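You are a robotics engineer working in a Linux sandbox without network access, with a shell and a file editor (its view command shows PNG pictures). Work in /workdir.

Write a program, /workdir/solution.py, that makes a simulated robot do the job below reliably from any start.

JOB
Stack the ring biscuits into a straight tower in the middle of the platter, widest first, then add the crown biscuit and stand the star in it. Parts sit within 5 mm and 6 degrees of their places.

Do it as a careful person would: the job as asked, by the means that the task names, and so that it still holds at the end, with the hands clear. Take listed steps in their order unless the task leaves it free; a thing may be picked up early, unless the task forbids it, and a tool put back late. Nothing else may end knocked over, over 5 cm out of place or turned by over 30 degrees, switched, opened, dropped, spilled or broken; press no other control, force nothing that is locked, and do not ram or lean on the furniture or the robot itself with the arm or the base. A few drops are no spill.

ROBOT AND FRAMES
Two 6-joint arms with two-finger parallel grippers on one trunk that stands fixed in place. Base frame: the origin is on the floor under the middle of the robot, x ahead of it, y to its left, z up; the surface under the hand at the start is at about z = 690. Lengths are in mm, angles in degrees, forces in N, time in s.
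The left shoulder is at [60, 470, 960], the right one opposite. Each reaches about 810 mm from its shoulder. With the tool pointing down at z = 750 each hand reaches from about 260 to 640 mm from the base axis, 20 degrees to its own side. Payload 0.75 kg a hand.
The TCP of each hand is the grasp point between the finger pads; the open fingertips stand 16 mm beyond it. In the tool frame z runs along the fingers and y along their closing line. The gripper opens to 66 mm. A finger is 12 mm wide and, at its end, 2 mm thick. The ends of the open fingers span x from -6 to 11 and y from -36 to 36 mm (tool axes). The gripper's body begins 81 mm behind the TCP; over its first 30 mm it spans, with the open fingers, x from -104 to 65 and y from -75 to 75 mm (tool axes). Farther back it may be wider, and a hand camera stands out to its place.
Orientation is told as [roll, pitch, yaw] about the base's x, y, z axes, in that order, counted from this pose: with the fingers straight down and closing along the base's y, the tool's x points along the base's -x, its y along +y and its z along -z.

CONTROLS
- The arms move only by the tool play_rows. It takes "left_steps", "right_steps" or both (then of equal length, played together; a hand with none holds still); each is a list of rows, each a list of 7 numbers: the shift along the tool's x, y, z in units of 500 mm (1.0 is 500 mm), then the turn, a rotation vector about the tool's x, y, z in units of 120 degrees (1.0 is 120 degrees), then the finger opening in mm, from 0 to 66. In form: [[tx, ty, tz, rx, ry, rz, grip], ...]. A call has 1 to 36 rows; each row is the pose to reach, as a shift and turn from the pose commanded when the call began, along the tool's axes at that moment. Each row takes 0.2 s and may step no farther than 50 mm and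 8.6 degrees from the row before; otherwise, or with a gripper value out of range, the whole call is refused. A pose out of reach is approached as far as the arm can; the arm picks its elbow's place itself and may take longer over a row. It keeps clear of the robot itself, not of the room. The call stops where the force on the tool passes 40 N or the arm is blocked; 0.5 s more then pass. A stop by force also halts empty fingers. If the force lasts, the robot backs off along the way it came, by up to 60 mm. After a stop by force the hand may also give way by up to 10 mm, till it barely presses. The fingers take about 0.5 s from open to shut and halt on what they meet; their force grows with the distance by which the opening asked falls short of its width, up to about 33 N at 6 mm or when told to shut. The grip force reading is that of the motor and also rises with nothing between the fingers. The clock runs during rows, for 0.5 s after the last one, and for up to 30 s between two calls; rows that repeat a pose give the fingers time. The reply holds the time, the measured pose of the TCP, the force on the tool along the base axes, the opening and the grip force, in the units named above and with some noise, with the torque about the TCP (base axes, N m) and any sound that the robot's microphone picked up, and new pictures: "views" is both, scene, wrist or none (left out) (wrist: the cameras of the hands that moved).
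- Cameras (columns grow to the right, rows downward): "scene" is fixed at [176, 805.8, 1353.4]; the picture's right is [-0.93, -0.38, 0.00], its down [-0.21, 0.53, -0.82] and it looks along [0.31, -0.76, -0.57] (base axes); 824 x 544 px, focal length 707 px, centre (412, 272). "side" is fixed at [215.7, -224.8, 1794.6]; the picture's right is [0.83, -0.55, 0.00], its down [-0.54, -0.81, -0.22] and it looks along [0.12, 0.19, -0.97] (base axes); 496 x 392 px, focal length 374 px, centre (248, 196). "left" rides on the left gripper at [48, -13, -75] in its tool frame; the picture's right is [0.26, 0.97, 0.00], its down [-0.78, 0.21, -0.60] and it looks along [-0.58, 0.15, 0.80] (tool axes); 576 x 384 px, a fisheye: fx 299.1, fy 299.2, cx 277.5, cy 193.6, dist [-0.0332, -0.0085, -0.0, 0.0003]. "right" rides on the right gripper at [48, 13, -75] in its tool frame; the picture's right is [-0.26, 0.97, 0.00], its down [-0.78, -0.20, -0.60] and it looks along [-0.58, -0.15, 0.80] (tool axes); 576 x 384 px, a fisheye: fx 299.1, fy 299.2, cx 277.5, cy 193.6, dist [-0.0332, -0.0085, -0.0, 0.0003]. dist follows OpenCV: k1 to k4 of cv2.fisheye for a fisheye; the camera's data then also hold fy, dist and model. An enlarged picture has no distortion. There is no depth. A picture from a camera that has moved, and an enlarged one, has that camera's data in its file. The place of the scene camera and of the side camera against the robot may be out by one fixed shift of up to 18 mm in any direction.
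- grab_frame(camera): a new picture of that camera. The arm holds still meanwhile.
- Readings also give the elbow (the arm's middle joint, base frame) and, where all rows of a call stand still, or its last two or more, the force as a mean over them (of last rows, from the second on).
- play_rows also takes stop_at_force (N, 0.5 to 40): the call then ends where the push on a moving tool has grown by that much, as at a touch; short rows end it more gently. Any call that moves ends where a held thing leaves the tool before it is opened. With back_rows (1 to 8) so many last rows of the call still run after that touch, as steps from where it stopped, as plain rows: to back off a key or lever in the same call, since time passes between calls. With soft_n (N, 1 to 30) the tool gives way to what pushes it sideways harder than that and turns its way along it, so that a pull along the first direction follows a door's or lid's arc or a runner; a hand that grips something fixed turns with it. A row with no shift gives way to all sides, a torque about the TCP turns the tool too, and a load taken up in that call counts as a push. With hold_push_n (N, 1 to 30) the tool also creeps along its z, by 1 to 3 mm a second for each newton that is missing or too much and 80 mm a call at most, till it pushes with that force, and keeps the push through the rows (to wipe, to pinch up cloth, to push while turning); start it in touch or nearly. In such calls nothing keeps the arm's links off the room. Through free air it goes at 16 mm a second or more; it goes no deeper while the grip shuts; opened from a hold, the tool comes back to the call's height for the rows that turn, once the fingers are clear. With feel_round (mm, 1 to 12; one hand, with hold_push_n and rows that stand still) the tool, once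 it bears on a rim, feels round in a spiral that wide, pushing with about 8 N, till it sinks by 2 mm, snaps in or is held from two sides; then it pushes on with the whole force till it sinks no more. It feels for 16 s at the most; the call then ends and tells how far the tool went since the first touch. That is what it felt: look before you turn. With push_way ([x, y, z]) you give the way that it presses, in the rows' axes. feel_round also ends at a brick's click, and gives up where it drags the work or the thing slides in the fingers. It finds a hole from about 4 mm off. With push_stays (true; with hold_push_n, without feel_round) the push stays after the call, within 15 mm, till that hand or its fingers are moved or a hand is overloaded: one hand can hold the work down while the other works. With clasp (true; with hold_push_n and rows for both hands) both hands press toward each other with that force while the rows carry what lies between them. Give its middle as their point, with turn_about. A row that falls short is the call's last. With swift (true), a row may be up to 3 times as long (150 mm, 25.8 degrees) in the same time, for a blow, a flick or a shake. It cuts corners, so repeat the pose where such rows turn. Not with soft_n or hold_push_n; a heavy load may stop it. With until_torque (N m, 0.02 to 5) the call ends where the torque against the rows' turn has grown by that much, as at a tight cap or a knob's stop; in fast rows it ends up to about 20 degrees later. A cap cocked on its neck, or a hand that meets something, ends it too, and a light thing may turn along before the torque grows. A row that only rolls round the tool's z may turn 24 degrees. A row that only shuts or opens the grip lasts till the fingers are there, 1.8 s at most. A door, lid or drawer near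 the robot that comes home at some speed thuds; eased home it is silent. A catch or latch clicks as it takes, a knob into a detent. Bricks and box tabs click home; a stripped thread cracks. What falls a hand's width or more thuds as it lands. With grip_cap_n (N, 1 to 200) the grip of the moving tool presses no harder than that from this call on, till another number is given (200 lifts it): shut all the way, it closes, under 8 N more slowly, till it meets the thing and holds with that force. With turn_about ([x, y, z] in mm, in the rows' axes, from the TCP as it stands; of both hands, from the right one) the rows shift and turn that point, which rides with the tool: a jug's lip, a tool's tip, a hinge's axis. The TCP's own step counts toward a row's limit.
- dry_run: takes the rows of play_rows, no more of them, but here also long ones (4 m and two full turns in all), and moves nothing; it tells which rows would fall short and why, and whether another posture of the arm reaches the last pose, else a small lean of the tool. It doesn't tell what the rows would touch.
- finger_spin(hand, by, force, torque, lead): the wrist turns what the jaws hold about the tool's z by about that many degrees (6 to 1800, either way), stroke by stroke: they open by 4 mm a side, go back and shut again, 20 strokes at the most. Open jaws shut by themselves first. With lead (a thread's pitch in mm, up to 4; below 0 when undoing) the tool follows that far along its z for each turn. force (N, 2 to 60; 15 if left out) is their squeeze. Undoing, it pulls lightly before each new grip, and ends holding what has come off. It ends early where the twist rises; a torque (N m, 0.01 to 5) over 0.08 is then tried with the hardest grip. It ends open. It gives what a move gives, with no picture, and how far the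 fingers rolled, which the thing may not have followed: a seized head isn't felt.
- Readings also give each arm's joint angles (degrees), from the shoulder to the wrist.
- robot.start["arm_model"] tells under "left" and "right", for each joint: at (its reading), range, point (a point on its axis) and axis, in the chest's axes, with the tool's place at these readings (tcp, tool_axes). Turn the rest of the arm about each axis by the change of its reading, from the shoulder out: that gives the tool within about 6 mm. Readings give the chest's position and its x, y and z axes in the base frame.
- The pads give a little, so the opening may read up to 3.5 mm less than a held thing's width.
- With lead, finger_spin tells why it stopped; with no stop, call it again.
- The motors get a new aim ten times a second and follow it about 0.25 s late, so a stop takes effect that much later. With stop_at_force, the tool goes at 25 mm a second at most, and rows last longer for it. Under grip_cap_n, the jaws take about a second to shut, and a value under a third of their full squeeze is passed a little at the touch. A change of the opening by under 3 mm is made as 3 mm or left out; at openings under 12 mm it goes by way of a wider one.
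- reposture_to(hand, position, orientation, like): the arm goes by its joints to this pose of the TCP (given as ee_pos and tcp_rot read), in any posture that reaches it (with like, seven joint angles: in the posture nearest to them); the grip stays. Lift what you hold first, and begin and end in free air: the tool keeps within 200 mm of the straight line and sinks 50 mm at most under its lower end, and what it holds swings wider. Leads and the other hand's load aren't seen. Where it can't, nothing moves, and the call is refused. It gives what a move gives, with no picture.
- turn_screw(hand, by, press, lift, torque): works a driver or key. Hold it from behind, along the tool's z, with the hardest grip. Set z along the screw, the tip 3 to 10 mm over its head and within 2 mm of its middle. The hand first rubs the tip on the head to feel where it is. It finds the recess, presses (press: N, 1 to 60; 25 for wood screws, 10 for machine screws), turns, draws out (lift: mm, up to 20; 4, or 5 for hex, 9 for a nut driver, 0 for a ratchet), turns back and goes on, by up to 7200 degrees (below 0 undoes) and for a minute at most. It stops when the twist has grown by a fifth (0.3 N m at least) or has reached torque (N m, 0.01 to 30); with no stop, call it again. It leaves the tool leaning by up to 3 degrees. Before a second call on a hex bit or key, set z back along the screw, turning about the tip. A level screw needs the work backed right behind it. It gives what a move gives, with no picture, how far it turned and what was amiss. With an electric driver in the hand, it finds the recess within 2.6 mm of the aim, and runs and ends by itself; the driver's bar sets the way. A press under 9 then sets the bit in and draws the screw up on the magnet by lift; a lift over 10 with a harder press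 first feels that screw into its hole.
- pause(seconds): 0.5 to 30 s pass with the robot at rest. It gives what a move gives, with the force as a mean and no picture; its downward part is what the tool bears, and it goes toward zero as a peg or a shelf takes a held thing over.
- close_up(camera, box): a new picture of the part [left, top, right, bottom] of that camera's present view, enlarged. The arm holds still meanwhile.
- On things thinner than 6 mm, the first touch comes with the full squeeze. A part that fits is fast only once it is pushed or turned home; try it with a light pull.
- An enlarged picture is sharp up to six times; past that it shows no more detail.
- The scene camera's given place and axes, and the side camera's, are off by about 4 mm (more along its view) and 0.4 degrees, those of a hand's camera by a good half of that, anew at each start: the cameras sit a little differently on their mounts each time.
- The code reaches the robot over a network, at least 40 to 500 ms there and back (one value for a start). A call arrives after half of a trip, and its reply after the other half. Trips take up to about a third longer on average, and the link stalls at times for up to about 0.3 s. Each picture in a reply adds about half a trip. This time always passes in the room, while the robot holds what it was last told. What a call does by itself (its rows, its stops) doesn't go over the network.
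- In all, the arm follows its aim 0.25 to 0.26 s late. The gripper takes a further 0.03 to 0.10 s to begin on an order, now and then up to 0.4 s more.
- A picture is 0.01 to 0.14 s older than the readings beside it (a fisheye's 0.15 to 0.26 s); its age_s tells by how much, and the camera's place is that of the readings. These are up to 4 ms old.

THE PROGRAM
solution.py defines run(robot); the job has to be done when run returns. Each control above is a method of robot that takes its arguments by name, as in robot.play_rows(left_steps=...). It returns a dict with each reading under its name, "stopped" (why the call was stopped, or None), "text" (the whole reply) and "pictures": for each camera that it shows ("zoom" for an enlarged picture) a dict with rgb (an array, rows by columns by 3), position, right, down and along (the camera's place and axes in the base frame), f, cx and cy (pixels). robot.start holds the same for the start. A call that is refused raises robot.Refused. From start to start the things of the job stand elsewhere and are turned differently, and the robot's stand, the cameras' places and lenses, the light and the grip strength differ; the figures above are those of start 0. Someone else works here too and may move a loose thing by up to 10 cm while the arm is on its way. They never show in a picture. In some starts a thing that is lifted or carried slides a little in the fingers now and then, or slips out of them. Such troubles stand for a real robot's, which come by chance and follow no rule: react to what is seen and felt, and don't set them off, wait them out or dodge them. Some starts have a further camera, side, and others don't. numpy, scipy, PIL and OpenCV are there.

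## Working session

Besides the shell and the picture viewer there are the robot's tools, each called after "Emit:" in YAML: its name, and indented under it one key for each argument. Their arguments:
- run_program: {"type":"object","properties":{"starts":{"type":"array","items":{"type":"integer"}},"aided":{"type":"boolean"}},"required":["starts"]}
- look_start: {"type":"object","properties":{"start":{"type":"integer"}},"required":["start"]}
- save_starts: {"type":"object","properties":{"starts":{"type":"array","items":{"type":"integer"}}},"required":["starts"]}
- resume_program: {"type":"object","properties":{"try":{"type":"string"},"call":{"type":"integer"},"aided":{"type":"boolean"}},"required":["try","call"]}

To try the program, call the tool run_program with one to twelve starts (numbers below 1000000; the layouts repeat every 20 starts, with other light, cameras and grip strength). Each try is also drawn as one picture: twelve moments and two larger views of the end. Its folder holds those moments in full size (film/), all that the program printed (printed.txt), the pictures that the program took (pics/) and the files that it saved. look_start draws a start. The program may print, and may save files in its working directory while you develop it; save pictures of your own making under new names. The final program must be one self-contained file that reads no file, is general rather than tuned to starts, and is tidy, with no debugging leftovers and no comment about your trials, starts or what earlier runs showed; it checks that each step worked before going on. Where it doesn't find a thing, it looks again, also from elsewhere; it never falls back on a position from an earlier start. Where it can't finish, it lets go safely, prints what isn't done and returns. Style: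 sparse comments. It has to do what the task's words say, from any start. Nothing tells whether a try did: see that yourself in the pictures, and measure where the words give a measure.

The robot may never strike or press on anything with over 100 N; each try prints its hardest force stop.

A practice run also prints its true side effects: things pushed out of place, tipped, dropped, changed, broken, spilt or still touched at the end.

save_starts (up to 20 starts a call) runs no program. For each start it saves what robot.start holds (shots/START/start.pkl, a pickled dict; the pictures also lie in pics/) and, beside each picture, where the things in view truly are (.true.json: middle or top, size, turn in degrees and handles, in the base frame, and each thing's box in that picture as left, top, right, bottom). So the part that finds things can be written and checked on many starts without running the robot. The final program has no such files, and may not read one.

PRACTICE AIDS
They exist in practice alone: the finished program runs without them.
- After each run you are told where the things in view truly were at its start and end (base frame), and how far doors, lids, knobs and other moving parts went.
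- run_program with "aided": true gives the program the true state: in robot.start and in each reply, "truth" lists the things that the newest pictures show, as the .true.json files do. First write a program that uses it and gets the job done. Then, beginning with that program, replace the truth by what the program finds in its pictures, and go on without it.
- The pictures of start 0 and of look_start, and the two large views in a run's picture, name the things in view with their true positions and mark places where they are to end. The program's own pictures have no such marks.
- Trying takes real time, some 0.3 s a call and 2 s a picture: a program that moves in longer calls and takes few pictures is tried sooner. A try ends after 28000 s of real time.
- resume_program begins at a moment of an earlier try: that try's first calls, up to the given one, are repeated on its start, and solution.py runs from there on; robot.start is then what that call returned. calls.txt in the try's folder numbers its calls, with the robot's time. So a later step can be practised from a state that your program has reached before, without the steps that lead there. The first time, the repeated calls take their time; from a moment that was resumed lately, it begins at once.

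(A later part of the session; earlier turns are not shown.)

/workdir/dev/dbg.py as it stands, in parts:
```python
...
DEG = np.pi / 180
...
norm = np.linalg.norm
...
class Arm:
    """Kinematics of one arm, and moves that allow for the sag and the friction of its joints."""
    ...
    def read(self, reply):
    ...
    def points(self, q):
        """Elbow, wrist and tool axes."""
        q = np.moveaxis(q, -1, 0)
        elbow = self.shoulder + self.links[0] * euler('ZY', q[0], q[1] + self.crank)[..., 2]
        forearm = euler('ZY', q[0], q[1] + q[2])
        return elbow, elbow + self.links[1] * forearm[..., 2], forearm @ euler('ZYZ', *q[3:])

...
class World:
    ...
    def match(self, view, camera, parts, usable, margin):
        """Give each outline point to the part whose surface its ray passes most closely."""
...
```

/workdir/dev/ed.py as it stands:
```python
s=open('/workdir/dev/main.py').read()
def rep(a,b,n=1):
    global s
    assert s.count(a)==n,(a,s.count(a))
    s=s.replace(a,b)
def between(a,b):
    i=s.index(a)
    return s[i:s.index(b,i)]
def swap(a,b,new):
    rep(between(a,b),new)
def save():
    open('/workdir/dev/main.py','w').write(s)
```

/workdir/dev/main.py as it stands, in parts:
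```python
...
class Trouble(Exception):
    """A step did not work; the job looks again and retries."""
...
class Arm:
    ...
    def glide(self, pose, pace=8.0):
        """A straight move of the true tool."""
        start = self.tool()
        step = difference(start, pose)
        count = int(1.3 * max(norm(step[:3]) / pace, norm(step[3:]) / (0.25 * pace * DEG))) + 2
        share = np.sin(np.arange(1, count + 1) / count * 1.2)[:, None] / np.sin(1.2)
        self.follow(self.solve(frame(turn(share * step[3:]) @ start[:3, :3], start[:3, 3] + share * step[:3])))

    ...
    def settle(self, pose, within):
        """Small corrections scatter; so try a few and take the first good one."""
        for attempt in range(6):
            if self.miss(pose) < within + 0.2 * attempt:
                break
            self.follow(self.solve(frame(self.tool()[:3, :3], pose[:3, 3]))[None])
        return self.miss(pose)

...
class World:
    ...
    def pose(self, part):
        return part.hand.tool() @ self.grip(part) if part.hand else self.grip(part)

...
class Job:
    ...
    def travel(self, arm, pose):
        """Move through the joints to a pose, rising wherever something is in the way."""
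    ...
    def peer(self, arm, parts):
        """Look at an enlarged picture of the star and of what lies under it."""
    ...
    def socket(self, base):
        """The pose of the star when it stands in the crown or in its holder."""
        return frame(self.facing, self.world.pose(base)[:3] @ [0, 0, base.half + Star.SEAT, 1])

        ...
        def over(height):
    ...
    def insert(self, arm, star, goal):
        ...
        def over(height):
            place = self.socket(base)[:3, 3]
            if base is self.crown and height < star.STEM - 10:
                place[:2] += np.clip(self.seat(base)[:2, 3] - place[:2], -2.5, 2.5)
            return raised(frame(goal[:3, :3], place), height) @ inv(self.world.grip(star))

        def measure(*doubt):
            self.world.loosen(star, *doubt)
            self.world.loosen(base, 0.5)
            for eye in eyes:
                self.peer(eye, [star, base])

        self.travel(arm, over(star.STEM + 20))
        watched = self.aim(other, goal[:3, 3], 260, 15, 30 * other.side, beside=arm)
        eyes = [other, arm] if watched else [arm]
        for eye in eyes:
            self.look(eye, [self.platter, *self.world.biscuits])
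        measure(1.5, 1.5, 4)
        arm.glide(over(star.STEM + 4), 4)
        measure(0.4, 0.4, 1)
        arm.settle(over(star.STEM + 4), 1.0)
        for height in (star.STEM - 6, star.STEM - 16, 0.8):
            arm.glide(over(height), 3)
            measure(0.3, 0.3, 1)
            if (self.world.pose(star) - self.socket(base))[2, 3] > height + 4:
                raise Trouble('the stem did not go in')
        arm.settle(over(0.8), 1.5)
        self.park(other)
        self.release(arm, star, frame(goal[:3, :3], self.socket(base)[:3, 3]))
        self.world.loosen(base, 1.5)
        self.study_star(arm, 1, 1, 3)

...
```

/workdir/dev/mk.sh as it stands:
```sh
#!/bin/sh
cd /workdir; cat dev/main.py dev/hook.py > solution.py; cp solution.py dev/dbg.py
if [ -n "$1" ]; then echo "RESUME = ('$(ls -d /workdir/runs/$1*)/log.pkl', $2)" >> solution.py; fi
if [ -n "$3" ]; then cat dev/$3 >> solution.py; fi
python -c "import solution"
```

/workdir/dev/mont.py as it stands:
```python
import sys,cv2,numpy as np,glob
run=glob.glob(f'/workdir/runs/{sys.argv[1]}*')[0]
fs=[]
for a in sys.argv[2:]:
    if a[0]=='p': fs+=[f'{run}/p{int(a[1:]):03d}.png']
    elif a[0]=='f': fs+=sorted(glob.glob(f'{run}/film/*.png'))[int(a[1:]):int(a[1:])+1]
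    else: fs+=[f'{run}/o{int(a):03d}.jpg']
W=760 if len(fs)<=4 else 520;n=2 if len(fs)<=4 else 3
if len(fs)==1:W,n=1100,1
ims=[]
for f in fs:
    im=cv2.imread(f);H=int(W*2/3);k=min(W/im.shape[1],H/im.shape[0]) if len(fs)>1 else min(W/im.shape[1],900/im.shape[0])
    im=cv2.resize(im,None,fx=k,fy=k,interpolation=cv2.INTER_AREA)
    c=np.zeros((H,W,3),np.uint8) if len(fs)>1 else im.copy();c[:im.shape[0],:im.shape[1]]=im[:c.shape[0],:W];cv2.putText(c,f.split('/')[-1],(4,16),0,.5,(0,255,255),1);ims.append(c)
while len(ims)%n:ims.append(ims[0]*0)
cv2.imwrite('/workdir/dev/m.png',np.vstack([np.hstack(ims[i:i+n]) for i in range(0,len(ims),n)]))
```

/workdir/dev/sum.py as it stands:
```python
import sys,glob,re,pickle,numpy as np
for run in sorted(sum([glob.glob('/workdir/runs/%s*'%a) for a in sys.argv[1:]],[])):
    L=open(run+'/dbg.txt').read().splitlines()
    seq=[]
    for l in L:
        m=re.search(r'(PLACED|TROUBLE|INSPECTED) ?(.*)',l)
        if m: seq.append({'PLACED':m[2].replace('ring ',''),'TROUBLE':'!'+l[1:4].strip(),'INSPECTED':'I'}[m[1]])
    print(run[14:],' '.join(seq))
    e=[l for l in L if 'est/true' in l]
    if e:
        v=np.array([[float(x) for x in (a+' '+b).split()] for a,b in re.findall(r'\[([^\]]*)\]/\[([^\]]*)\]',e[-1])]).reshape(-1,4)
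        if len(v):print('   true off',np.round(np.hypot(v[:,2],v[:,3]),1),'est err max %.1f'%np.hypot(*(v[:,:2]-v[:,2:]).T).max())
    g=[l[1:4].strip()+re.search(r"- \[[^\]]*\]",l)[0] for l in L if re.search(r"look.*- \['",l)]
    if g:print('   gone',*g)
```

```bash
cd /workdir; grep -n "TROUBLE" runs/019_start28/dbg.txt | cut -c1-150; sed -n '478,515p' runs/019_start28/dbg.txt | cut -c1-210 | grep -v "  look"; grep -n "^\[1[78][0-9]" runs/019_start28/dbg.txt | cut -c1-200 | sed -n '8,36p'
```

```text
154:[ 97   202s] TROUBLE ring 4 has moved
515:[320   679s] TROUBLE the stem did not go in
[293   618s]   peer right [72.8 81.  77.8] rel [ -82.5 -369.7 -116.1] [-0.1 -0. ] yaw 91 true [([479.0, -380.0, 737.0], 0, -90.0), ([561.0, -11.0, 865.0], 0, -65.0)]
[294   623s]   travel right [ 442.8 -397.   825.7] [-0.4 -0.4  0.3  0.   0.   0. ]
[296   623s]   peer right [71.4 81.9 88.9] rel [ -82.6 -369.6 -116.1] [-0.1 -0.1] yaw 90 true [([479.0, -380.0, 737.0], 0, -90.0), ([561.0, -11.0, 865.0], 0, -65.0)]
[296   623s] PLAN star 8.6 right lean 50 aside -0 open 30 spin 180 to [552.5 -12.9 891. ]
[297   631s]   travel right [ 469.9 -374.8  816.4] [ 0.2  0.4 -0.3  0.2  0.4  0.2]
[299   634s]   glide right [ 0.5  0.1  0.1  0.2 -0.1  0.1] [-3.9 -1.5  2.7]
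[300   634s]   settle right [ 0.5  0.1  0.   0.2 -0.   0.1] [-3.9 -1.5  2.7]
[301   639s]   glide right [ 0.7  0.6 -0.9  0.2 -0.1 -0.1] [-5.4 -3.1  3.3]
[304   643s]   settle right [ 0.5  1.2  0.1  0.9 -0.3  0.2] [ 5.7  3.7 -4.4]
[305   645s]   grip right 0 6.6 28.3
[306   650s]   glide right [ 0.8  0.4 -0.7 -0.  -0.   0. ] [ 4.6  2.3 -2.3]
[306   650s] PICKED star
[306   650s]     star known [ 470.7 -382.   799.2] tilt 0.2 ('true', [480.0, -380.0, 787.0], 0, [755.0, 819.0])
[308   663s]   travel right [552.4 -21.4 946.1] [ 0.2 -0.6 -3.2 -0.3  0.3 -0.2]
[309   668s]   travel left [ 447.2   59.5 1009.2] [-0.6 -0.5  0.2  0.2 -0.2 -0.2]
[312   668s]   peer left [48.7 71.  38.9] rel [-1.8 -0.2 72.6] [-0.2  0.4] yaw 91 true [([559.0, -11.0, 927.0], 0, 90.0), ([561.0, -11.0, 865.0], 0, -65.0)]
[313   668s]   peer right [55.2 67.7 72.2] rel [-1.8  0.1 72.7] [0.3 0.1] yaw 91 true [([559.0, -11.0, 927.0], 0, 90.0), ([561.0, -11.0, 865.0], 0, -65.0)]
[314   674s]   glide right [ -0.7  -0.4 -13.3  -0.6   0.7  -0.3] [8.5 5.6 0.2]
[315   674s]   peer left [54.5 73.1 44.4] rel [-0.3 -0.  42.9] [0.4 0.7] yaw 91 true [([560.0, -12.0, 895.0], 1, 90.0), ([559.0, -12.0, 865.0], 0, -65.0)]
[316   674s]   peer right [44.2 62.3 66.7] rel [ 0.1 -0.5 42.1] [0.6 0.5] yaw 91 true [([560.0, -12.0, 895.0], 1, 90.0), ([559.0, -12.0, 865.0], 0, -65.0)]
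[317   676s]   settle right [ 0.7 -0.6  0.2 -0.6  0.5  0.2] [-1.8 -1.  -3. ]
[318   679s]   glide right [ 2.2 -0.2  4.9  0.1 -0.4 -0.4] [12.6  7.4  0.9]
[319   679s]   peer left [56.5 77.1 61.1] rel [ 2.4 -0.1 51.3] [-0.4 -0.1] yaw 90 true [([562.0, -12.0, 905.0], 0, 89.0), ([560.0, -12.0, 865.0], 0, -64.0)]
[320   679s]   peer right [59.8 67.8 72.2] rel [ 2.2 -0.1 51.2] [-0.4 -0.2] yaw 90 true [([562.0, -12.0, 905.0], 0, 89.0), ([560.0, -12.0, 865.0], 0, -64.0)]
[320   679s] TROUBLE the stem did not go in
277:[175   369s]   travel left [497.3  21.4 867.3] [-0.9 -2.4  2.7 -0.5 -0.4 -0.4]
278:[176   369s]   look left cam [ 0.1  0.2  0.1 -0.1  0.  -0. ] + [] - [] [('ring 7', array([-2.3,  0.7, -0.2]))] 
279:[176   369s]   watch ring 7 [111.2  83.2  61.1] [550.8 -12.7 798.3] [ 0.  -0.1] true ([558.0, -11.0, 798.0], 0, -132.0)
280:[176   369s] PLACED ring 7
281:[176   369s]     ring 7 known [550.8 -12.7 798.3] tilt 0.1 ('true', [558.0, -11.0, 798.0], 0, [792.0, 805.0])
282:[176   369s] PLAN ring 8 3.0 right lean 30 aside 31 open 30 spin 20 to [552.8 -13.  811.5]
283:[177   375s]   travel left [350. 450. 980.] [-0.8 -0.6 -0.1 -0.1 -0.2 -0.1]
284:[178   381s]   travel right [382.1 -20.5 780.6] [-0.5  0.8 -0.7  0.3  0.1  0.3]
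285:[179   381s]   look right cam [-0.   0.3  0.6  0.   0.1  0. ] + [] - [] [] 
286:[179   381s]   watch ring 8 [260.6  92.9 100. ] [397.3 -47.3 708.2] [ 0.1 -0. ] true ([404.0, -45.0, 708.0], 0, -170.0)
287:[180   384s]   glide right [ 0.5  0.7  0.5  0.2 -0.   0. ] [-1.3 -4.3  3. ]
288:[181   384s]   look right cam [-0.1  0.3  0.2  0.  -0.1  0.1] + [] - ['ring 9'] [] 
289:[181   384s]   watch ring 8 [197.   93.9 100. ] [396.5 -47.1 708.2] [0.1 0. ] true ([404.0, -45.0, 708.0], 0, -170.0)
290:[181   384s]   settle right [ 1.2  0.9  0.8  0.2 -0.   0.2] [-1.3 -4.3  3. ]
291:[182   387s]   glide right [-0.2  0.3 -0.4  0.1 -0.   0.1] [-2.4 -4.7  3.1]
292:[182   387s]   settle right [-0.2  0.3 -0.4  0.1 -0.   0.1] [-2.4 -4.7  3.1]
293:[183   390s]   grip right 0 16.0 10.4
294:[184   393s]   glide right [-0.9  0.4 -0.9  0.1  0.2  0.1] [ 2.8  6.3 -3.7]
295:[185   393s]   look right cam [ 0.1 -0.1  0.  -0.   0.  -0. ] + ['ring 9'] - [] [('ring 8', array([-1.3,  0.6,  0.4]))] 
296:[185   393s]   watch ring 8 [124.1  92.3  77.8] [396.8 -45.9 742.6] [-0.8 -0.2] true ([403.0, -44.0, 743.0], 0, -171.0)
297:[185   393s] PICKED ring 8
298:[185   393s]     ring 8 known [396.8 -45.9 742.6] tilt 0.8 ('true', [403.0, -44.0, 743.0], 0, [737.0, 750.0])
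299:[186   398s]   travel right [523.   -1.7 855.7] [-1.3 -0.  -1.4 -0.1  0.3 -0.3]
300:[187   398s]   look right cam [ 0.1 -0.1 -0.2 -0.   0.  -0. ] + [] - [] [] 
301:[187   398s]   watch ring 8 [84.3 89.6 72.2] [551.7 -13.2 841.6] [ 0.6 -0.2] true ([557.0, -11.0, 843.0], 1, -134.0)
302:[188   401s]   glide right [ 0.1 -1.1 -1.1 -0.1  0.4 -0.2] [-2.6 -1.8  1.9]
303:[189   401s]   look right cam [-0.  -0.1 -0.1 -0.   0.   0. ] + [] - [] [] 
304:[189   401s]   watch ring 8 [56.6 75.6 55.6] [552.8 -14.3 821. ] [0.5 0.1] true ([558.0, -12.0, 822.0], 1, -134.0)
```

```bash
cd /workdir; python dev/mont.py 019_start28 181 p181
```

```text
(no output)
```

View /workdir/dev/m.png

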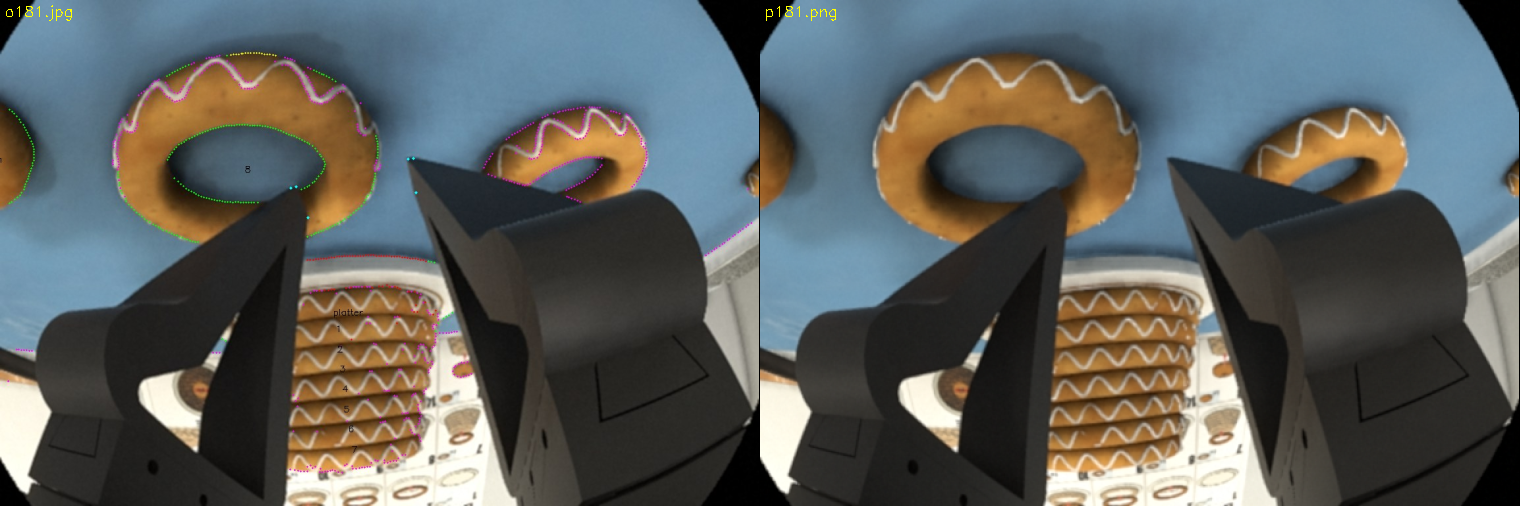

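```bash
cd /workdir/dev; cat fr6.py; python fr6.py 019_start28 305 322 right; cat st.py
```

```text
from dbg import *
import glob,sys
np.set_printoptions(precision=2)
def data(run):
    L=pickle.load(open(run+'/log.pkl','rb'))
    R=type('R',(),dict(start=L['start']))
    arms={h:Arm(R,h) for h in('left','right')}
    out=[]
    for n,(name,kw,r) in enumerate(L['calls'],1):
        if name=='reposture_to':
            a=arms[kw['hand']];a.command=frame(Rotation.from_euler('xyz',kw['orientation'],degrees=True).as_matrix()@tool_axes(0,0),kw['position'])
        if name=='play_rows':
            h='left' if 'left_steps' in kw else 'right';a=arms[h]
            rows=np.array(kw[h+'_steps'])
            P=a.command@nudge(rows[:,:6]*np.repeat([500,120*DEG],3))
            Q=a.backward(np.concatenate([a.command[None],P]));a.command=P[-1]
            q0=a.q.copy();a.read(r)
            out.append(dict(n=n,h=h,Q=Q,q0=q0,q=a.q.copy(),w=a.weight(a.q),stop=r['stopped'],run=run[-11:],grip=rows[0,6]))
            if r['stopped']:a.command=a.resting()
        if 'left_ee_pos' in r:
            for a in arms.values():a.read(r)
    return out
if __name__=='__main__':
    run,a,b=sys.argv[1],int(sys.argv[2]),int(sys.argv[3])
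    for d in data(glob.glob(f'../runs/{run}*')[0]):
        if a<=d['n']<=b and d['h']==sys.argv[4]:
            print(d['n'],'q',d['q'][:3]/DEG,'dq',(d['q']-d['q0'])[:3]/DEG,'lag',(d['q']-d['Q'][-1]-Arm.SAG*d['w'])[:3]/DEG,'band',(Arm.FRICTION[0]+Arm.FRICTION[1]*abs(d['w']))[:3])
            print('     J2',d['Q'][-9:,1]/DEG,'J3',d['Q'][-9:,2]/DEG)
305 q [31.8  51.05 83.99] dq [-0.01 -0.02 -0.  ] lag [ 0.35  0.57 -0.33] band [0.28 0.74 0.42]
     J2 [49.27 49.27 49.27 49.27] J3 [83.9 83.9 83.9 83.9]
306 q [31.83 44.66 85.16] dq [ 0.02 -6.39  1.18] lag [ 0.    0.96 -0.7 ] band [0.28 0.74 0.42]
     J2 [44.29 43.96 43.66 43.37 43.12 42.89 42.68 42.51 42.51] J3 [85.17 85.23 85.27 85.31 85.34 85.37 85.39 85.41 85.41]
307 q [32.2  53.27 48.65] dq [  0.37   8.61 -36.51] lag [-0.24 -0.63 -0.11] band [0.28 0.86 0.42]
     J2 [50.68 50.91 51.13 51.35 51.57 51.8  52.02 52.24 52.46] J3 [55.9  54.92 53.95 52.97 52.   51.03 50.06 49.1  48.14]
308 q [32.31 57.18 32.07] dq [  0.11   3.91 -16.58] lag [-0.28  1.01 -0.19] band [0.28 0.9  0.42]
     J2 [55.24 55.68 56.08 56.24 56.38 56.48 56.55 54.67 54.67] J3 [30.42 28.88 27.81 28.98 29.45 29.94 30.31 31.6  31.6 ]
314 q [32.33 58.11 35.55] dq [-0.04  1.08  3.53] lag [ 0.35 -0.3   0.68] band [0.28 0.9  0.42]
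     J2 [54.67 55.71 56.65 56.71 56.76 56.82 56.87 56.9  56.9 ] J3 [31.6  32.32 32.77 33.17 33.52 33.81 34.04 34.21 34.21]
317 q [32.35 57.73 33.36] dq [ 0.02 -0.37 -2.19] lag [-0.03  0.79  0.56] band [0.28 0.9  0.42]
     J2 [56.9  55.44 55.44] J3 [34.21 32.14 32.14]
318 q [32.34 56.78 36.58] dq [-0.01 -0.96  3.22] lag [-0.05  0.72 -0.96] band [0.28 0.9  0.42]
     J2 [55.44 55.13 54.96 54.82 54.7  54.62 54.56 54.56] J3 [32.14 33.98 34.78 35.48 36.07 36.54 36.87 36.87]
import sys,glob,re,numpy as np,pickle
np.set_printoptions(precision=2,suppress=True,linewidth=200)
for run in sorted(sum([glob.glob('../runs/%s*'%a) for a in sys.argv[1:]],[])):
    G={};last=None;att=[]
    for l in open(run+'/dbg.txt'):
        m=re.match(r'\[\s*(\d+)\s+\d+s\]\s+(glide|settle|travel) (\w+) (.*)',l)
        if not m: continue
        n,k,h=int(m[1]),m[2],m[3]
        v=[np.array(x.split(),float) for x in re.findall(r'\[([^\]]*)\]',m[4])]
        e=v[1] if k=='travel' else v[0]
        if k=='settle': att.append(n-last)
        last=n
        G.setdefault(k,[]).append(e[:3])
    print(run[-11:],*['%s rms %s p95 %.1f'%(k,np.sqrt(np.mean(np.square(G[k]),0)),np.percentile(np.linalg.norm(G[k],axis=1),95)) for k in sorted(G) if k!='travel'],np.bincount(att))
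```

```bash
cd /workdir/dev; cat > st2.py <<'EOF'
from dbg import *
import sys,glob,re
rows=[]
for run in sorted(sum([glob.glob('../runs/%s*'%a) for a in sys.argv[1:]],[])):
    try: L=pickle.load(open(run+'/log.pkl','rb'))
    except Exception: continue
    R=type('R',(),dict(start=L['start']))
    arms={h:Arm(R,h) for h in('left','right')}
    for l in open(run+'/dbg.txt'):
        m=re.match(r'\[\s*(\d+)\s+\d+s\]\s+(glide) (\w+) \[([^\]]*)\]',l)
        if not m or int(m[1])>len(L['calls']): continue
        a=arms[m[3]];r=L['calls'][int(m[1])-1][2]
        if 'left_ee_pos' not in r: continue
        a.read(r)
        rows.append([norm(a.points(a.q)[1]-a.shoulder),a.q[2]/DEG,*np.array(m[4].split(),float)[:3]])
rows=np.array(rows)
for lo,hi in zip([0,400,450,500,530,550,570,580,587,593],[400,450,500,530,550,570,580,587,593,620]):
    s=rows[(rows[:,0]>=lo)&(rows[:,0]<hi)]
    if len(s):print(lo,hi,len(s),'J3 %.0f'%s[:,1].mean(),'rms',np.sqrt((s[:,2:]**2).mean(0)).round(2),'z min/max',s[:,4].min(),s[:,4].max(),'xy max %.1f'%np.hypot(s[:,2],s[:,3]).max())
EOF
python st2.py 015 016 017 018 019
```

```text
0 400 186 J3 120 rms [0.9 0.8 0.9] z min/max -2.1 2.1 xy max 3.0
400 450 147 J3 102 rms [0.9 0.8 0.9] z min/max -2.5 1.9 xy max 2.5
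450 500 143 J3 87 rms [1.  0.7 1.1] z min/max -3.8 1.7 xy max 2.8
500 530 194 J3 74 rms [1.  0.9 1.2] z min/max -4.7 3.1 xy max 3.7
530 550 209 J3 64 rms [0.9 0.8 1.2] z min/max -3.7 2.6 xy max 4.1
550 570 464 J3 56 rms [0.8 0.8 1.5] z min/max -7.0 4.5 xy max 4.0
570 580 125 J3 48 rms [0.8 0.8 1.8] z min/max -6.0 5.3 xy max 3.0
580 587 17 J3 43 rms [0.9 0.6 1.3] z min/max -3.3 1.5 xy max 2.0
587 593 15 J3 38 rms [1.1 0.5 4.2] z min/max -13.3 4.9 xy max 2.4
593 620 10 J3 31 rms [0.3 0.5 2.2] z min/max -1.6 5.0 xy max 1.0
```

```bash
cd /workdir/dev; cat > e3.py <<'EOF'
exec(open('/workdir/dev/ed.py').read())
rep('''        measure(1.5, 1.5, 4)
        arm.glide(over(star.STEM + 4), 4)
        measure(0.4, 0.4, 1)
        arm.settle(over(star.STEM + 4), 1.0)
        for height in (star.STEM - 6, star.STEM - 16, 0.8):
            arm.glide(over(height), 3)
            measure(0.3, 0.3, 1)
            if (self.world.pose(star) - self.socket(base))[2, 3] > height + 4:
                raise Trouble('the stem did not go in')
''','''        measure(1.5, 1.5, 4)
        for height in (star.STEM + 12, star.STEM + 4):
            arm.glide(over(height), 3)
            measure(0.4, 0.4, 1)
        arm.settle(over(star.STEM + 4), 1.0)
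        for height in (star.STEM - 6, star.STEM - 16, 0.8):
            if not lower(height) and not lower(height):
                raise Trouble('the stem did not go in')
''')
rep('''                self.peer(eye, [star, base])

        self.travel(arm, over(star.STEM + 20))
''','''                self.peer(eye, [star, base])

        def lower(height):
            arm.glide(over(height), 3)
            measure(0.3, 0.3, 1)
            return (self.world.pose(star) - self.socket(base))[2, 3] < height + 4

        self.travel(arm, over(star.STEM + 22))
''')
save()
EOF
python e3.py; cd ..; sh dev/mk.sh
```

```text
(no output)
```

Emit:
run_program:
  starts: [72,56,58,48,43]
  aided: true

```text
start 72: the program ran to its end; ended at 775 s after 426 calls; force stops 0; side effects: none; picture: runs/020_start72/film.png
truly, at the start (base frame, mm): ring biscuit middle [609.0, 280.0, 708.0], turned -90.0 degrees; ring biscuit middle [464.0, -110.0, 708.0], turned -50.0 degrees; ring biscuit middle [624.0, -100.0, 708.0], turned -10.0 degrees; ring biscuit middle [474.0, 425.0, 708.0], turned 30.0 degrees; ring biscuit middle [619.0, -245.0, 708.0], turned 70.0 degrees; ring biscuit middle [648.0, 499.0, 708.0], turned 112.0 degrees; ring biscuit middle [459.0, 285.0, 708.0], turned 150.0 degrees; ring biscuit middle [404.0, 55.0, 708.0], turned -170.0 degrees; ring biscuit middle [409.0, 170.0, 708.0], turned -130.0 degrees; ring biscuit middle [399.0, -220.0, 708.0], turned -90.0 degrees; ring biscuit middle [374.0, 360.0, 708.0], turned -50.0 degrees; crown biscuit middle [374.0, -35.0, 711.0], turned -90.0 degrees; sugar star middle [479.0, -280.0, 737.0], turned -90.0 degrees; long blue board middle [509.0, 90.0, 712.0], turned -90.0 degrees;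 cake platter middle [559.0, 90.0, 708.0], turned -90.0 degrees
truly, at the end (base frame, mm): ring biscuit middle [560.0, 89.0, 720.0], turned -80.0 degrees; ring biscuit middle [559.0, 91.0, 733.0], turned 1.0 degrees; ring biscuit middle [559.0, 91.0, 746.0], turned 20.0 degrees; ring biscuit middle [559.0, 91.0, 759.0], turned -70.0 degrees; ring biscuit middle [559.0, 90.0, 772.0], turned 77.0 degrees; ring biscuit middle [560.0, 90.0, 785.0], turned 61.0 degrees; ring biscuit middle [559.0, 89.0, 798.0], turned 91.0 degrees; ring biscuit middle [559.0, 89.0, 811.0], turned -130.0 degrees; ring biscuit middle [559.0, 91.0, 824.0], turned 180.0 degrees; ring biscuit middle [560.0, 91.0, 837.0], turned -30.0 degrees; ring biscuit middle [559.0, 90.0, 850.0], turned -170.0 degrees; crown biscuit middle [560.0, 89.0, 865.0], turned -69.0 degrees; sugar star middle [561.0, 89.0, 878.0], turned -89.0 degrees; floured tray middle [608.0, -584.0, 707.0], turned -91.0 degrees
[400   722s] TROUBLE the fingers did not get round star
[426   775s] END cpu 41

start 56: the program ran to its end; ended at 777 s after 386 calls; force stops 0; side effects: none; picture: runs/020_start56/film.png
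truly, at the start (base frame, mm): ring biscuit middle [609.0, 230.0, 708.0], turned -90.0 degrees; ring biscuit middle [464.0, -160.0, 708.0], turned -50.0 degrees; ring biscuit middle [624.0, -150.0, 708.0], turned -10.0 degrees; ring biscuit middle [474.0, 375.0, 708.0], turned 30.0 degrees; ring biscuit middle [619.0, -295.0, 708.0], turned 70.0 degrees; ring biscuit middle [641.0, 398.0, 708.0], turned -171.0 degrees; ring biscuit middle [459.0, 235.0, 708.0], turned 150.0 degrees; ring biscuit middle [404.0, 5.0, 708.0], turned -170.0 degrees; ring biscuit middle [409.0, 120.0, 708.0], turned -130.0 degrees; ring biscuit middle [399.0, -270.0, 708.0], turned -90.0 degrees; ring biscuit middle [374.0, 310.0, 708.0], turned -50.0 degrees; crown biscuit middle [374.0, -85.0, 711.0], turned -90.0 degrees; sugar star middle [479.0, -330.0, 737.0], turned -90.0 degrees; long blue board middle [509.0, 40.0, 712.0], turned -90.0 degrees; cake platter middle [559.0, 40.0, 708.0], turned -90.0 degrees
truly, at the end (base frame, mm): ring biscuit middle [558.0, 40.0, 720.0], turned -82.0 degrees; ring biscuit middle [558.0, 40.0, 733.0], turned -129.0 degrees; ring biscuit middle [559.0, 40.0, 746.0], turned 40.0 degrees; ring biscuit middle [559.0, 40.0, 759.0], turned 70.0 degrees; ring biscuit middle [559.0, 40.0, 772.0], turned 42.0 degrees; ring biscuit middle [559.0, 40.0, 785.0], turned 129.0 degrees; ring biscuit middle [559.0, 40.0, 798.0], turned 81.0 degrees; ring biscuit middle [559.0, 40.0, 811.0], turned 162.0 degrees; ring biscuit middle [558.0, 39.0, 824.0], turned -72.0 degrees; ring biscuit middle [560.0, 40.0, 837.0], turned 51.0 degrees; ring biscuit middle [559.0, 39.0, 850.0], turned 30.0 degrees; crown biscuit middle [559.0, 38.0, 865.0], turned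 -58.0 degrees; sugar star middle [559.0, 38.0, 878.0], turned 90.0 degrees; floured tray middle [608.0, -612.0, 707.0], turned -90.0 degrees
[227   450s] TROUBLE ring 10 was not held as planned
[244   489s] TROUBLE ring 10 was not held as planned
[386   777s] END cpu 27

start 58: the program ran to its end; ended at 581 s after 320 calls; force stops 0; side effects: none; picture: runs/020_start58/film.png
truly, at the start (base frame, mm): ring biscuit middle [559.0, 280.0, 708.0], turned -90.0 degrees; ring biscuit middle [414.0, -110.0, 708.0], turned -50.0 degrees; ring biscuit middle [574.0, -100.0, 708.0], turned -10.0 degrees; ring biscuit middle [398.0, 493.0, 708.0], turned 150.0 degrees; ring biscuit middle [569.0, -245.0, 708.0], turned 70.0 degrees; ring biscuit middle [589.0, 506.0, 708.0], turned -129.0 degrees; ring biscuit middle [422.0, 279.0, 708.0], turned -94.0 degrees; ring biscuit middle [354.0, 55.0, 708.0], turned -170.0 degrees; ring biscuit middle [359.0, 170.0, 708.0], turned -130.0 degrees; ring biscuit middle [349.0, -220.0, 708.0], turned -90.0 degrees; ring biscuit middle [324.0, 360.0, 708.0], turned -50.0 degrees; crown biscuit middle [324.0, -35.0, 711.0], turned -90.0 degrees; sugar star middle [429.0, -280.0, 737.0], turned -90.0 degrees; long blue board middle [459.0, 90.0, 712.0], turned -90.0 degrees; cake platter middle [509.0, 90.0, 708.0], turned -90.0 degrees; tower leaflet middle [760.0, 90.0, 823.0], turned -90.0 degrees
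truly, at the end (base frame, mm): ring biscuit middle [508.0, 90.0, 720.0], turned -100.0 degrees; ring biscuit middle [509.0, 91.0, 733.0], turned -61.0 degrees; ring biscuit middle [509.0, 90.0, 746.0], turned 50.0 degrees; ring biscuit middle [510.0, 90.0, 759.0], turned 41.0 degrees; ring biscuit middle [508.0, 90.0, 772.0], turned 21.0 degrees; ring biscuit middle [508.0, 90.0, 785.0], turned -160.0 degrees; ring biscuit middle [509.0, 90.0, 798.0], turned -133.0 degrees; ring biscuit middle [509.0, 90.0, 811.0], turned -140.0 degrees; ring biscuit middle [508.0, 90.0, 824.0], turned -90.0 degrees; ring biscuit middle [508.0, 91.0, 837.0], turned 30.0 degrees; ring biscuit middle [509.0, 90.0, 850.0], turned -158.0 degrees; crown biscuit middle [511.0, 89.0, 865.0], turned -71.0 degrees; sugar star middle [511.0, 89.0, 878.0], turned -92.0 degrees; floured tray middle [565.0, -585.0, 707.0], turned -90.0 degrees
[320   581s] END cpu 23

start 48: the program ran to its end; ended at 714 s after 414 calls; force stops 0; side effects: none; picture: runs/020_start48/film.png
truly, at the start (base frame, mm): ring biscuit middle [609.0, 180.0, 708.0], turned -90.0 degrees; ring biscuit middle [464.0, -210.0, 708.0], turned -50.0 degrees; ring biscuit middle [624.0, -200.0, 708.0], turned -10.0 degrees; ring biscuit middle [474.0, 325.0, 708.0], turned 30.0 degrees; ring biscuit middle [619.0, -345.0, 708.0], turned 70.0 degrees; ring biscuit middle [664.0, 368.0, 708.0], turned -176.0 degrees; ring biscuit middle [459.0, 185.0, 708.0], turned 150.0 degrees; ring biscuit middle [404.0, -45.0, 708.0], turned -170.0 degrees; ring biscuit middle [409.0, 70.0, 708.0], turned -130.0 degrees; ring biscuit middle [399.0, -320.0, 708.0], turned -90.0 degrees; ring biscuit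 middle [374.0, 260.0, 708.0], turned -50.0 degrees; crown biscuit middle [374.0, -135.0, 711.0], turned -90.0 degrees; sugar star middle [479.0, -380.0, 737.0], turned -90.0 degrees; long blue board middle [509.0, -10.0, 712.0], turned -90.0 degrees; cake platter middle [559.0, -10.0, 708.0], turned -90.0 degrees
truly, at the end (base frame, mm): ring biscuit middle [558.0, -11.0, 720.0], turned -56.0 degrees; ring biscuit middle [559.0, -11.0, 733.0], turned -109.0 degrees; ring biscuit middle [560.0, -10.0, 746.0], turned 40.0 degrees; ring biscuit middle [558.0, -10.0, 759.0], turned 100.0 degrees; ring biscuit middle [559.0, -9.0, 772.0], turned 51.0 degrees; ring biscuit middle [559.0, -9.0, 785.0], turned 106.0 degrees; ring biscuit middle [559.0, -10.0, 798.0], turned -131.0 degrees; ring biscuit middle [558.0, -12.0, 811.0], turned -122.0 degrees; ring biscuit middle [561.0, -11.0, 824.0], turned -122.0 degrees; ring biscuit middle [561.0, -10.0, 837.0], turned 41.0 degrees; ring biscuit middle [559.0, -10.0, 850.0], turned -151.0 degrees; crown biscuit middle [560.0, -11.0, 865.0], turned -80.0 degrees; sugar star middle [560.0, -11.0, 878.0], turned 88.0 degrees; floured tray middle [604.0, -667.0, 707.0], turned -92.0 degrees
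[ 47    80s] TROUBLE the left arm stopped: stopped in row 4 (left hand): the held thing left the tool; the commanded pose is now the measured one
[146   228s] TROUBLE the fingers did not get round ring 2
[414   714s] END cpu 27

start 43: the program ran to its end; ended at 576 s after 330 calls; force stops 0; side effects: none; picture: runs/020_start43/film.png
truly, at the start (base frame, mm): ring biscuit middle [609.0, 180.0, 708.0], turned -90.0 degrees; ring biscuit middle [464.0, -210.0, 708.0], turned -50.0 degrees; ring biscuit middle [624.0, -200.0, 708.0], turned -10.0 degrees; ring biscuit middle [504.0, 341.0, 708.0], turned -27.0 degrees; ring biscuit middle [619.0, -345.0, 708.0], turned 70.0 degrees; ring biscuit middle [655.0, 371.0, 708.0], turned 25.0 degrees; ring biscuit middle [459.0, 185.0, 708.0], turned 150.0 degrees; ring biscuit middle [404.0, -45.0, 708.0], turned -170.0 degrees; ring biscuit middle [409.0, 70.0, 708.0], turned -130.0 degrees; ring biscuit middle [399.0, -320.0, 708.0], turned -90.0 degrees; ring biscuit middle [374.0, 260.0, 708.0], turned -50.0 degrees; crown biscuit middle [374.0, -135.0, 711.0], turned -90.0 degrees; sugar star middle [479.0, -380.0, 737.0], turned -90.0 degrees; long blue board middle [509.0, -10.0, 712.0], turned -90.0 degrees; cake platter middle [559.0, -10.0, 708.0], turned -90.0 degrees
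truly, at the end (base frame, mm): ring biscuit middle [558.0, -10.0, 720.0], turned -61.0 degrees; ring biscuit middle [559.0, -10.0, 733.0], turned -99.0 degrees; ring biscuit middle [559.0, -9.0, 746.0], turned 40.0 degrees; ring biscuit middle [558.0, -9.0, 759.0], turned -145.0 degrees; ring biscuit middle [559.0, -11.0, 772.0], turned 51.0 degrees; ring biscuit middle [560.0, -9.0, 785.0], turned -54.0 degrees; ring biscuit middle [558.0, -11.0, 798.0], turned -131.0 degrees; ring biscuit middle [559.0, -11.0, 811.0], turned -112.0 degrees; ring biscuit middle [559.0, -10.0, 824.0], turned -121.0 degrees; ring biscuit middle [560.0, -10.0, 837.0], turned 38.0 degrees; ring biscuit middle [561.0, -11.0, 850.0], turned -170.0 degrees; crown biscuit middle [562.0, -12.0, 865.0], turned -70.0 degrees; sugar star middle [562.0, -13.0, 878.0], turned 89.0 degrees; floured tray middle [612.0, -678.0, 707.0], turned -89.0 degrees
[330   576s] END cpu 23
```

```bash
cd /workdir; python dev/sum.py 020; grep -n "PLAN crown" runs/020_start43/dbg.txt; awk '/PLAN crown/{f=1} f' runs/020_start43/dbg.txt | grep -v "  look\|travel" | cut -c1-200 | head -70
```

```text
020_start43 1 2 3 4 5 6 7 8 9 10 11 crown star I
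   true off [1.  0.  1.  1.4 1.  1.4 1.4 1.  0.  1.  2.2 3.6 4.2] est err max 1.9
020_start48 !47 I 1 2 !146 2 3 4 5 6 7 8 9 10 11 crown star I
   true off [1.4 1.  1.  1.  1.  1.  0.  2.2 2.2 2.  0.  1.4 1.4] est err max 1.9
020_start56 1 2 3 4 5 6 7 8 9 !227 !244 10 11 crown star I
   true off [1.  1.  0.  0.  0.  0.  0.  0.  1.4 1.  1.  2.  2. ] est err max 1.2
020_start58 1 2 3 4 5 6 7 8 9 10 11 crown star I
   true off [1.  1.  0.  1.  1.  1.  0.  0.  1.  1.4 0.  2.2 2.2] est err max 2.3
020_start72 1 2 2 3 3 4 5 5 6 7 8 9 10 10 11 crown star !400 I
   true off [1.4 1.  1.  1.  0.  1.  1.  1.  1.  1.4 0.  1.4 2.2] est err max 1.4
   gone 162- ['ring 7']
399:[253   442s] PLAN crown 4.8 left lean 40 aside 0 open 60 spin -60 to [554.2 -14.  866. ]
[253   442s] PLAN crown 4.8 left lean 40 aside 0 open 60 spin -60 to [554.2 -14.  866. ]
[255   445s]   watch crown [ 73.2 100.   66.7] [ 367.2 -136.3  710.6] [0.  0.1] true ([374.0, -135.0, 711.0], 0, -90.0)
[256   447s]   glide left [-0.6 -0.8  0.5 -0.  -0.1 -0.1] [-4.3  7.6  3.1]
[257   447s]   watch crown [117.3 100.  100. ] [ 366.4 -135.7  710.6] [0.1 0.1] true ([374.0, -135.0, 711.0], 0, -90.0)
[257   447s]   settle left [ 0.1 -1.4  0.5 -0.1 -0.2 -0.1] [-4.3  7.6  3.1]
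[258   450s]   glide left [-0.1  0.1  0.8  0.  -0.2  0. ] [-2.7  8.   3.2]
[258   450s]   settle left [-0.1  0.1  0.8  0.  -0.2  0. ] [-2.7  8.   3.2]
[259   452s]   grip left 0 45.8 10.2
[260   455s]   glide left [ 0.6 -0.  -2.   0.2  0.1 -0. ] [ 4.  -9.4 -4.3]
[261   455s]   watch crown [ 98.6 100.  100. ] [ 367.7 -135.3  743.3] [ 1.3 -1.1] true ([376.0, -135.0, 744.0], 0, -89.0)
[261   455s] PICKED crown
[261   455s]     crown known [ 367.7 -135.3  743.3] tilt 1.7 ('true', [376.0, -135.0, 744.0], 0, [735.0, 753.0])
[263   460s]   watch crown [84.5 97.  94.4] [555.7 -13.  897.3] [ 0.4 -0.2] true ([562.0, -10.0, 899.0], 1, -69.0)
[264   462s]   glide left [ 0.4 -0.8 -0.7 -0.2 -0.1 -0.1] [ 2.6 -2.3  0.9]
[265   462s]   watch crown [61.5 93.  66.7] [554.5 -14.7 876.4] [-0.1  0.2] true ([561.0, -12.0, 877.0], 2, -69.0)
[266   464s]   glide left [ 0.4 -0.7 -0.6  0.1  0.  -0.2] [-0.8  1.5  0.7]
[266   464s]   settle left [ 0.4 -0.7 -0.6  0.1  0.  -0.2] [-0.8  1.5  0.7]
[267   465s]   grip left 57 56.7 0.0
[268   468s]   glide left [-0.2 -0.3 -1.   0.1  0.2 -0.2] [ 0.5 -0.4 -3.2]
[270   470s]   watch crown [ 63.4 100.   61.1] [553.7 -14.3 866. ] [ 0.1 -0. ] true ([561.0, -12.0, 865.0], 0, -69.0)
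[270   470s] PLACED crown
[270   470s]     crown known [553.7 -14.3 866. ] tilt 0.1 ('true', [561.0, -12.0, 865.0], 0, [856.0, 874.0])
[274   477s]   peer right [80.3 81.  94.4] rel [ -85.8 -368.3 -116. ] [-0.1  0.1] yaw 89 true [([479.0, -380.0, 737.0], 0, -90.0), ([561.0, -12.0, 865.0], 0, -69.0)]
[277   481s]   peer right [73.6 83.4 83.3] rel [ -85.8 -368.3 -116.1] [-0.1  0. ] yaw 89 true [([479.0, -380.0, 737.0], 0, -90.0), ([561.0, -12.0, 865.0], 0, -69.0)]
[277   481s] PLAN star 7.7 right lean 60 aside -0 open 30 spin 180 to [553.8 -14.3 891. ]
[280   490s]   glide right [-0.4  0.7  0.1  0.2 -0.1 -0.2] [-4.2 -2.4  1.4]
[281   490s]   settle right [-0.6  0.6  0.4  0.1 -0.1 -0.2] [-4.2 -2.4  1.4]
[282   493s]   glide right [ 1.   0.2  0.8  0.  -0.3  0.1] [-5.  -1.9  2.7]
[283   494s]   settle right [ 0.4 -0.1 -0.8  0.1 -0.2  0.3] [ 4.4  3.  -1.6]
[284   497s]   grip right 0 6.6 23.9
[285   501s]   glide right [-0.4 -0.3  0.6  0.   0.  -0.1] [ 4.2  2.6 -4.4]
[285   501s] PICKED star
[285   501s]     star known [ 467.6 -382.9  800.5] tilt 0.1 ('true', [478.0, -380.0, 788.0], 1, [756.0, 820.0])
[291   519s]   peer left [44.8 70.3 44.4] rel [-0.3  0.9 73.7] [0.1 1.6] yaw 89 true [([560.0, -11.0, 928.0], 1, 90.0), ([561.0, -12.0, 865.0], 0, -69.0)]
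[292   519s]   peer right [32.6 62.7 66.7] rel [-1.2  1.3 74.2] [0.5 1.6] yaw 89 true [([560.0, -11.0, 927.0], 1, 90.0), ([561.0, -12.0, 865.0], 0, -69.0)]
[293   522s]   glide right [ 1.5 -0.1  1.5  0.1 -0.2 -0.3] [ 7.3  5.6 -1.8]
[294   522s]   peer left [34.5 51.5 55.6] rel [ 2.3  0.2 66.9] [-0.3 -0.2] yaw 89 true [([563.0, -12.0, 922.0], 1, 89.0), ([561.0, -12.0, 865.0], 0, -69.0)]
[295   522s]   peer right [29.3 60.2 66.7] rel [ 1.9  0.6 67.5] [-0.2 -0.2] yaw 89 true [([563.0, -12.0, 922.0], 1, 89.0), ([561.0, -12.0, 865.0], 0, -69.0)]
[296   524s]   glide right [ 1.8 -0.8 -2.2 -0.2 -0.1 -0.5] [-0.9 -1.2  1.5]
[297   524s]   peer left [55.4 69.8 72.2] rel [ 2.3 -0.8 54.7] [-0.4 -0.2] yaw 89 true [([563.0, -13.0, 909.0], 0, 89.0), ([561.0, -12.0, 865.0], 0, -69.0)]
[298   524s]   peer right [31.3 69.4 66.7] rel [ 2.1 -0.5 55. ] [-0.3 -0.2] yaw 89 true [([563.0, -13.0, 909.0], 0, 89.0), ([561.0, -12.0, 865.0], 0, -69.0)]
[301   528s]   settle right [ 0.1 -0.2  0.2 -0.3 -0.1 -0.4] [ 6.9  4.2 -1.8]
[302   530s]   glide right [ 0.3 -1.  -2.8 -0.4  0.3 -0.2] [-5.4 -2.5  1.3]
[303   530s]   peer left [75.4 73.  61.1] rel [ 0.8 -0.6 43.9] [0.  0.2] yaw 89 true [([561.0, -14.0, 898.0], 0, 89.0), ([562.0, -13.0, 865.0], 0, -69.0)]
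[304   530s]   peer right [25.3 57.5 50. ] rel [ 0.2 -0.2 44.3] [0.2 0.2] yaw 89 true [([561.0, -14.0, 898.0], 0, 89.0), ([562.0, -13.0, 865.0], 0, -69.0)]
[305   532s]   glide right [ 0.8 -0.3 -0.2 -0.  -0.2 -0.1] [1.9 0.7 2.1]
[306   532s]   peer left [64.9 74.8 72.2] rel [-0.5  0.8 36.7] [-0.4  0.2] yaw 89 true [([561.0, -12.0, 890.0], 0, 89.0), ([561.0, -13.0, 865.0], 0, -70.0)]
[307   532s]   peer right [20.6 52.8 50. ] rel [-0.7  1.  36.9] [-0.2  0.2] yaw 89 true [([561.0, -12.0, 890.0], 0, 89.0), ([561.0, -13.0, 865.0], 0, -70.0)]
[308   535s]   glide right [ 1.7 -0.6 -0.7 -0.1 -0.2 -0.3] [0.4 0.8 1.7]
[309   535s]   peer left [50.  74.1 66.7] rel [ 0.2  0.6 24.8] [-0.4  0.3] yaw 89 true [([562.0, -12.0, 878.0], 0, 89.0), ([562.0, -13.0, 865.0], 0, -70.0)]
[310   535s]   peer right [15.5 58.6 50. ] rel [-0.1  0.8 24.9] [-0.3  0.2] yaw 89 true [([562.0, -12.0, 878.0], 0, 89.0), ([562.0, -13.0, 865.0], 0, -70.0)]
[311   536s]   settle right [ 1.  -0.4  0.7 -0.4 -0.5 -0.2] [ 8.2  5.3 -2.2]
[313   542s]   grip right 18 17.5 0.0
[314   546s]   glide right [ 1.1  0.2  3.  -0.1 -0.3 -0.1] [ 5.2  1.8 -2.9]
[317   550s]   peer right [84.9 74.5 94.4] rel [ 0.6 -0.1 24.6] [-0.6 -0.1] yaw 88 true [([562.0, -13.0, 878.0], 0, 89.0), ([562.0, -12.0, 865.0], 0, -70.0)]
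[320   553s]   peer right [73.4 68.2 72.2] rel [ 0.6 -0.1 24.5] [-0.6 -0.2] yaw 88 true [([562.0, -13.0, 878.0], 0, 89.0), ([562.0, -12.0, 865.0], 0, -70.0)]
[320   553s] PLACED star
[320   553s]     star known [556.3 -16.  890.4] tilt 0.6 ('true', [562.0, -13.0, 878.0], 0, [846.0, 909.0])
[329   571s] INSPECTED
[329   571s]   est/true 1 [0.8 0.5]/[-1  0] 2 [0.2 0.3]/[0 0] 3 [0.2 0.7]/[0 1] 4 [-0.1  0.5]/[-1  1] 5 [ 0.5 -0.4]/[ 0 -1] 6 [ 0.9 -0.3]/[1 1] 7 [-0.7 -0.4]/[-1 -1] 8 [-0.7 -0.3]/[ 0 -1] 9 [-0.5 -0.3
[330   576s] END cpu 23
[330   576s]     platter known [553.8 -14.  708.6] tilt 0.2 
[330   576s]     ring 1 known [554.6 -13.5 719.7] tilt 0.0 ('true', [558.0, -10.0, 720.0], 0, [714.0, 727.0])
[330   576s]     ring 2 known [554.1 -13.7 732.9] tilt 0.1 ('true', [559.0, -10.0, 733.0], 0, [727.0, 740.0])
[330   576s]     ring 3 known [554.  -13.2 745.8] tilt 0.1 ('true', [559.0, -9.0, 746.0], 0, [740.0, 753.0])
[330   576s]     ring 4 known [553.7 -13.5 758.7] tilt 0.3 ('true', [558.0, -9.0, 759.0], 0, [753.0, 766.0])
[330   576s]     ring 5 known [554.4 -14.4 771.7] tilt 0.2 ('true', [559.0, -11.0, 772.0], 0, [766.0, 779.0])
[330   576s]     ring 6 known [554.8 -14.3 784.8] tilt 0.5 ('true', [560.0, -9.0, 785.0], 0, [779.0, 792.0])
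[330   576s]     ring 7 known [553.1 -14.4 797.8] tilt 0.1 ('true', [558.0, -11.0, 798.0], 0, [791.0, 804.0])
[330   576s]     ring 8 known [553.2 -14.3 810.9] tilt 0.3 ('true', [559.0, -11.0, 811.0], 0, [804.0, 817.0])
```

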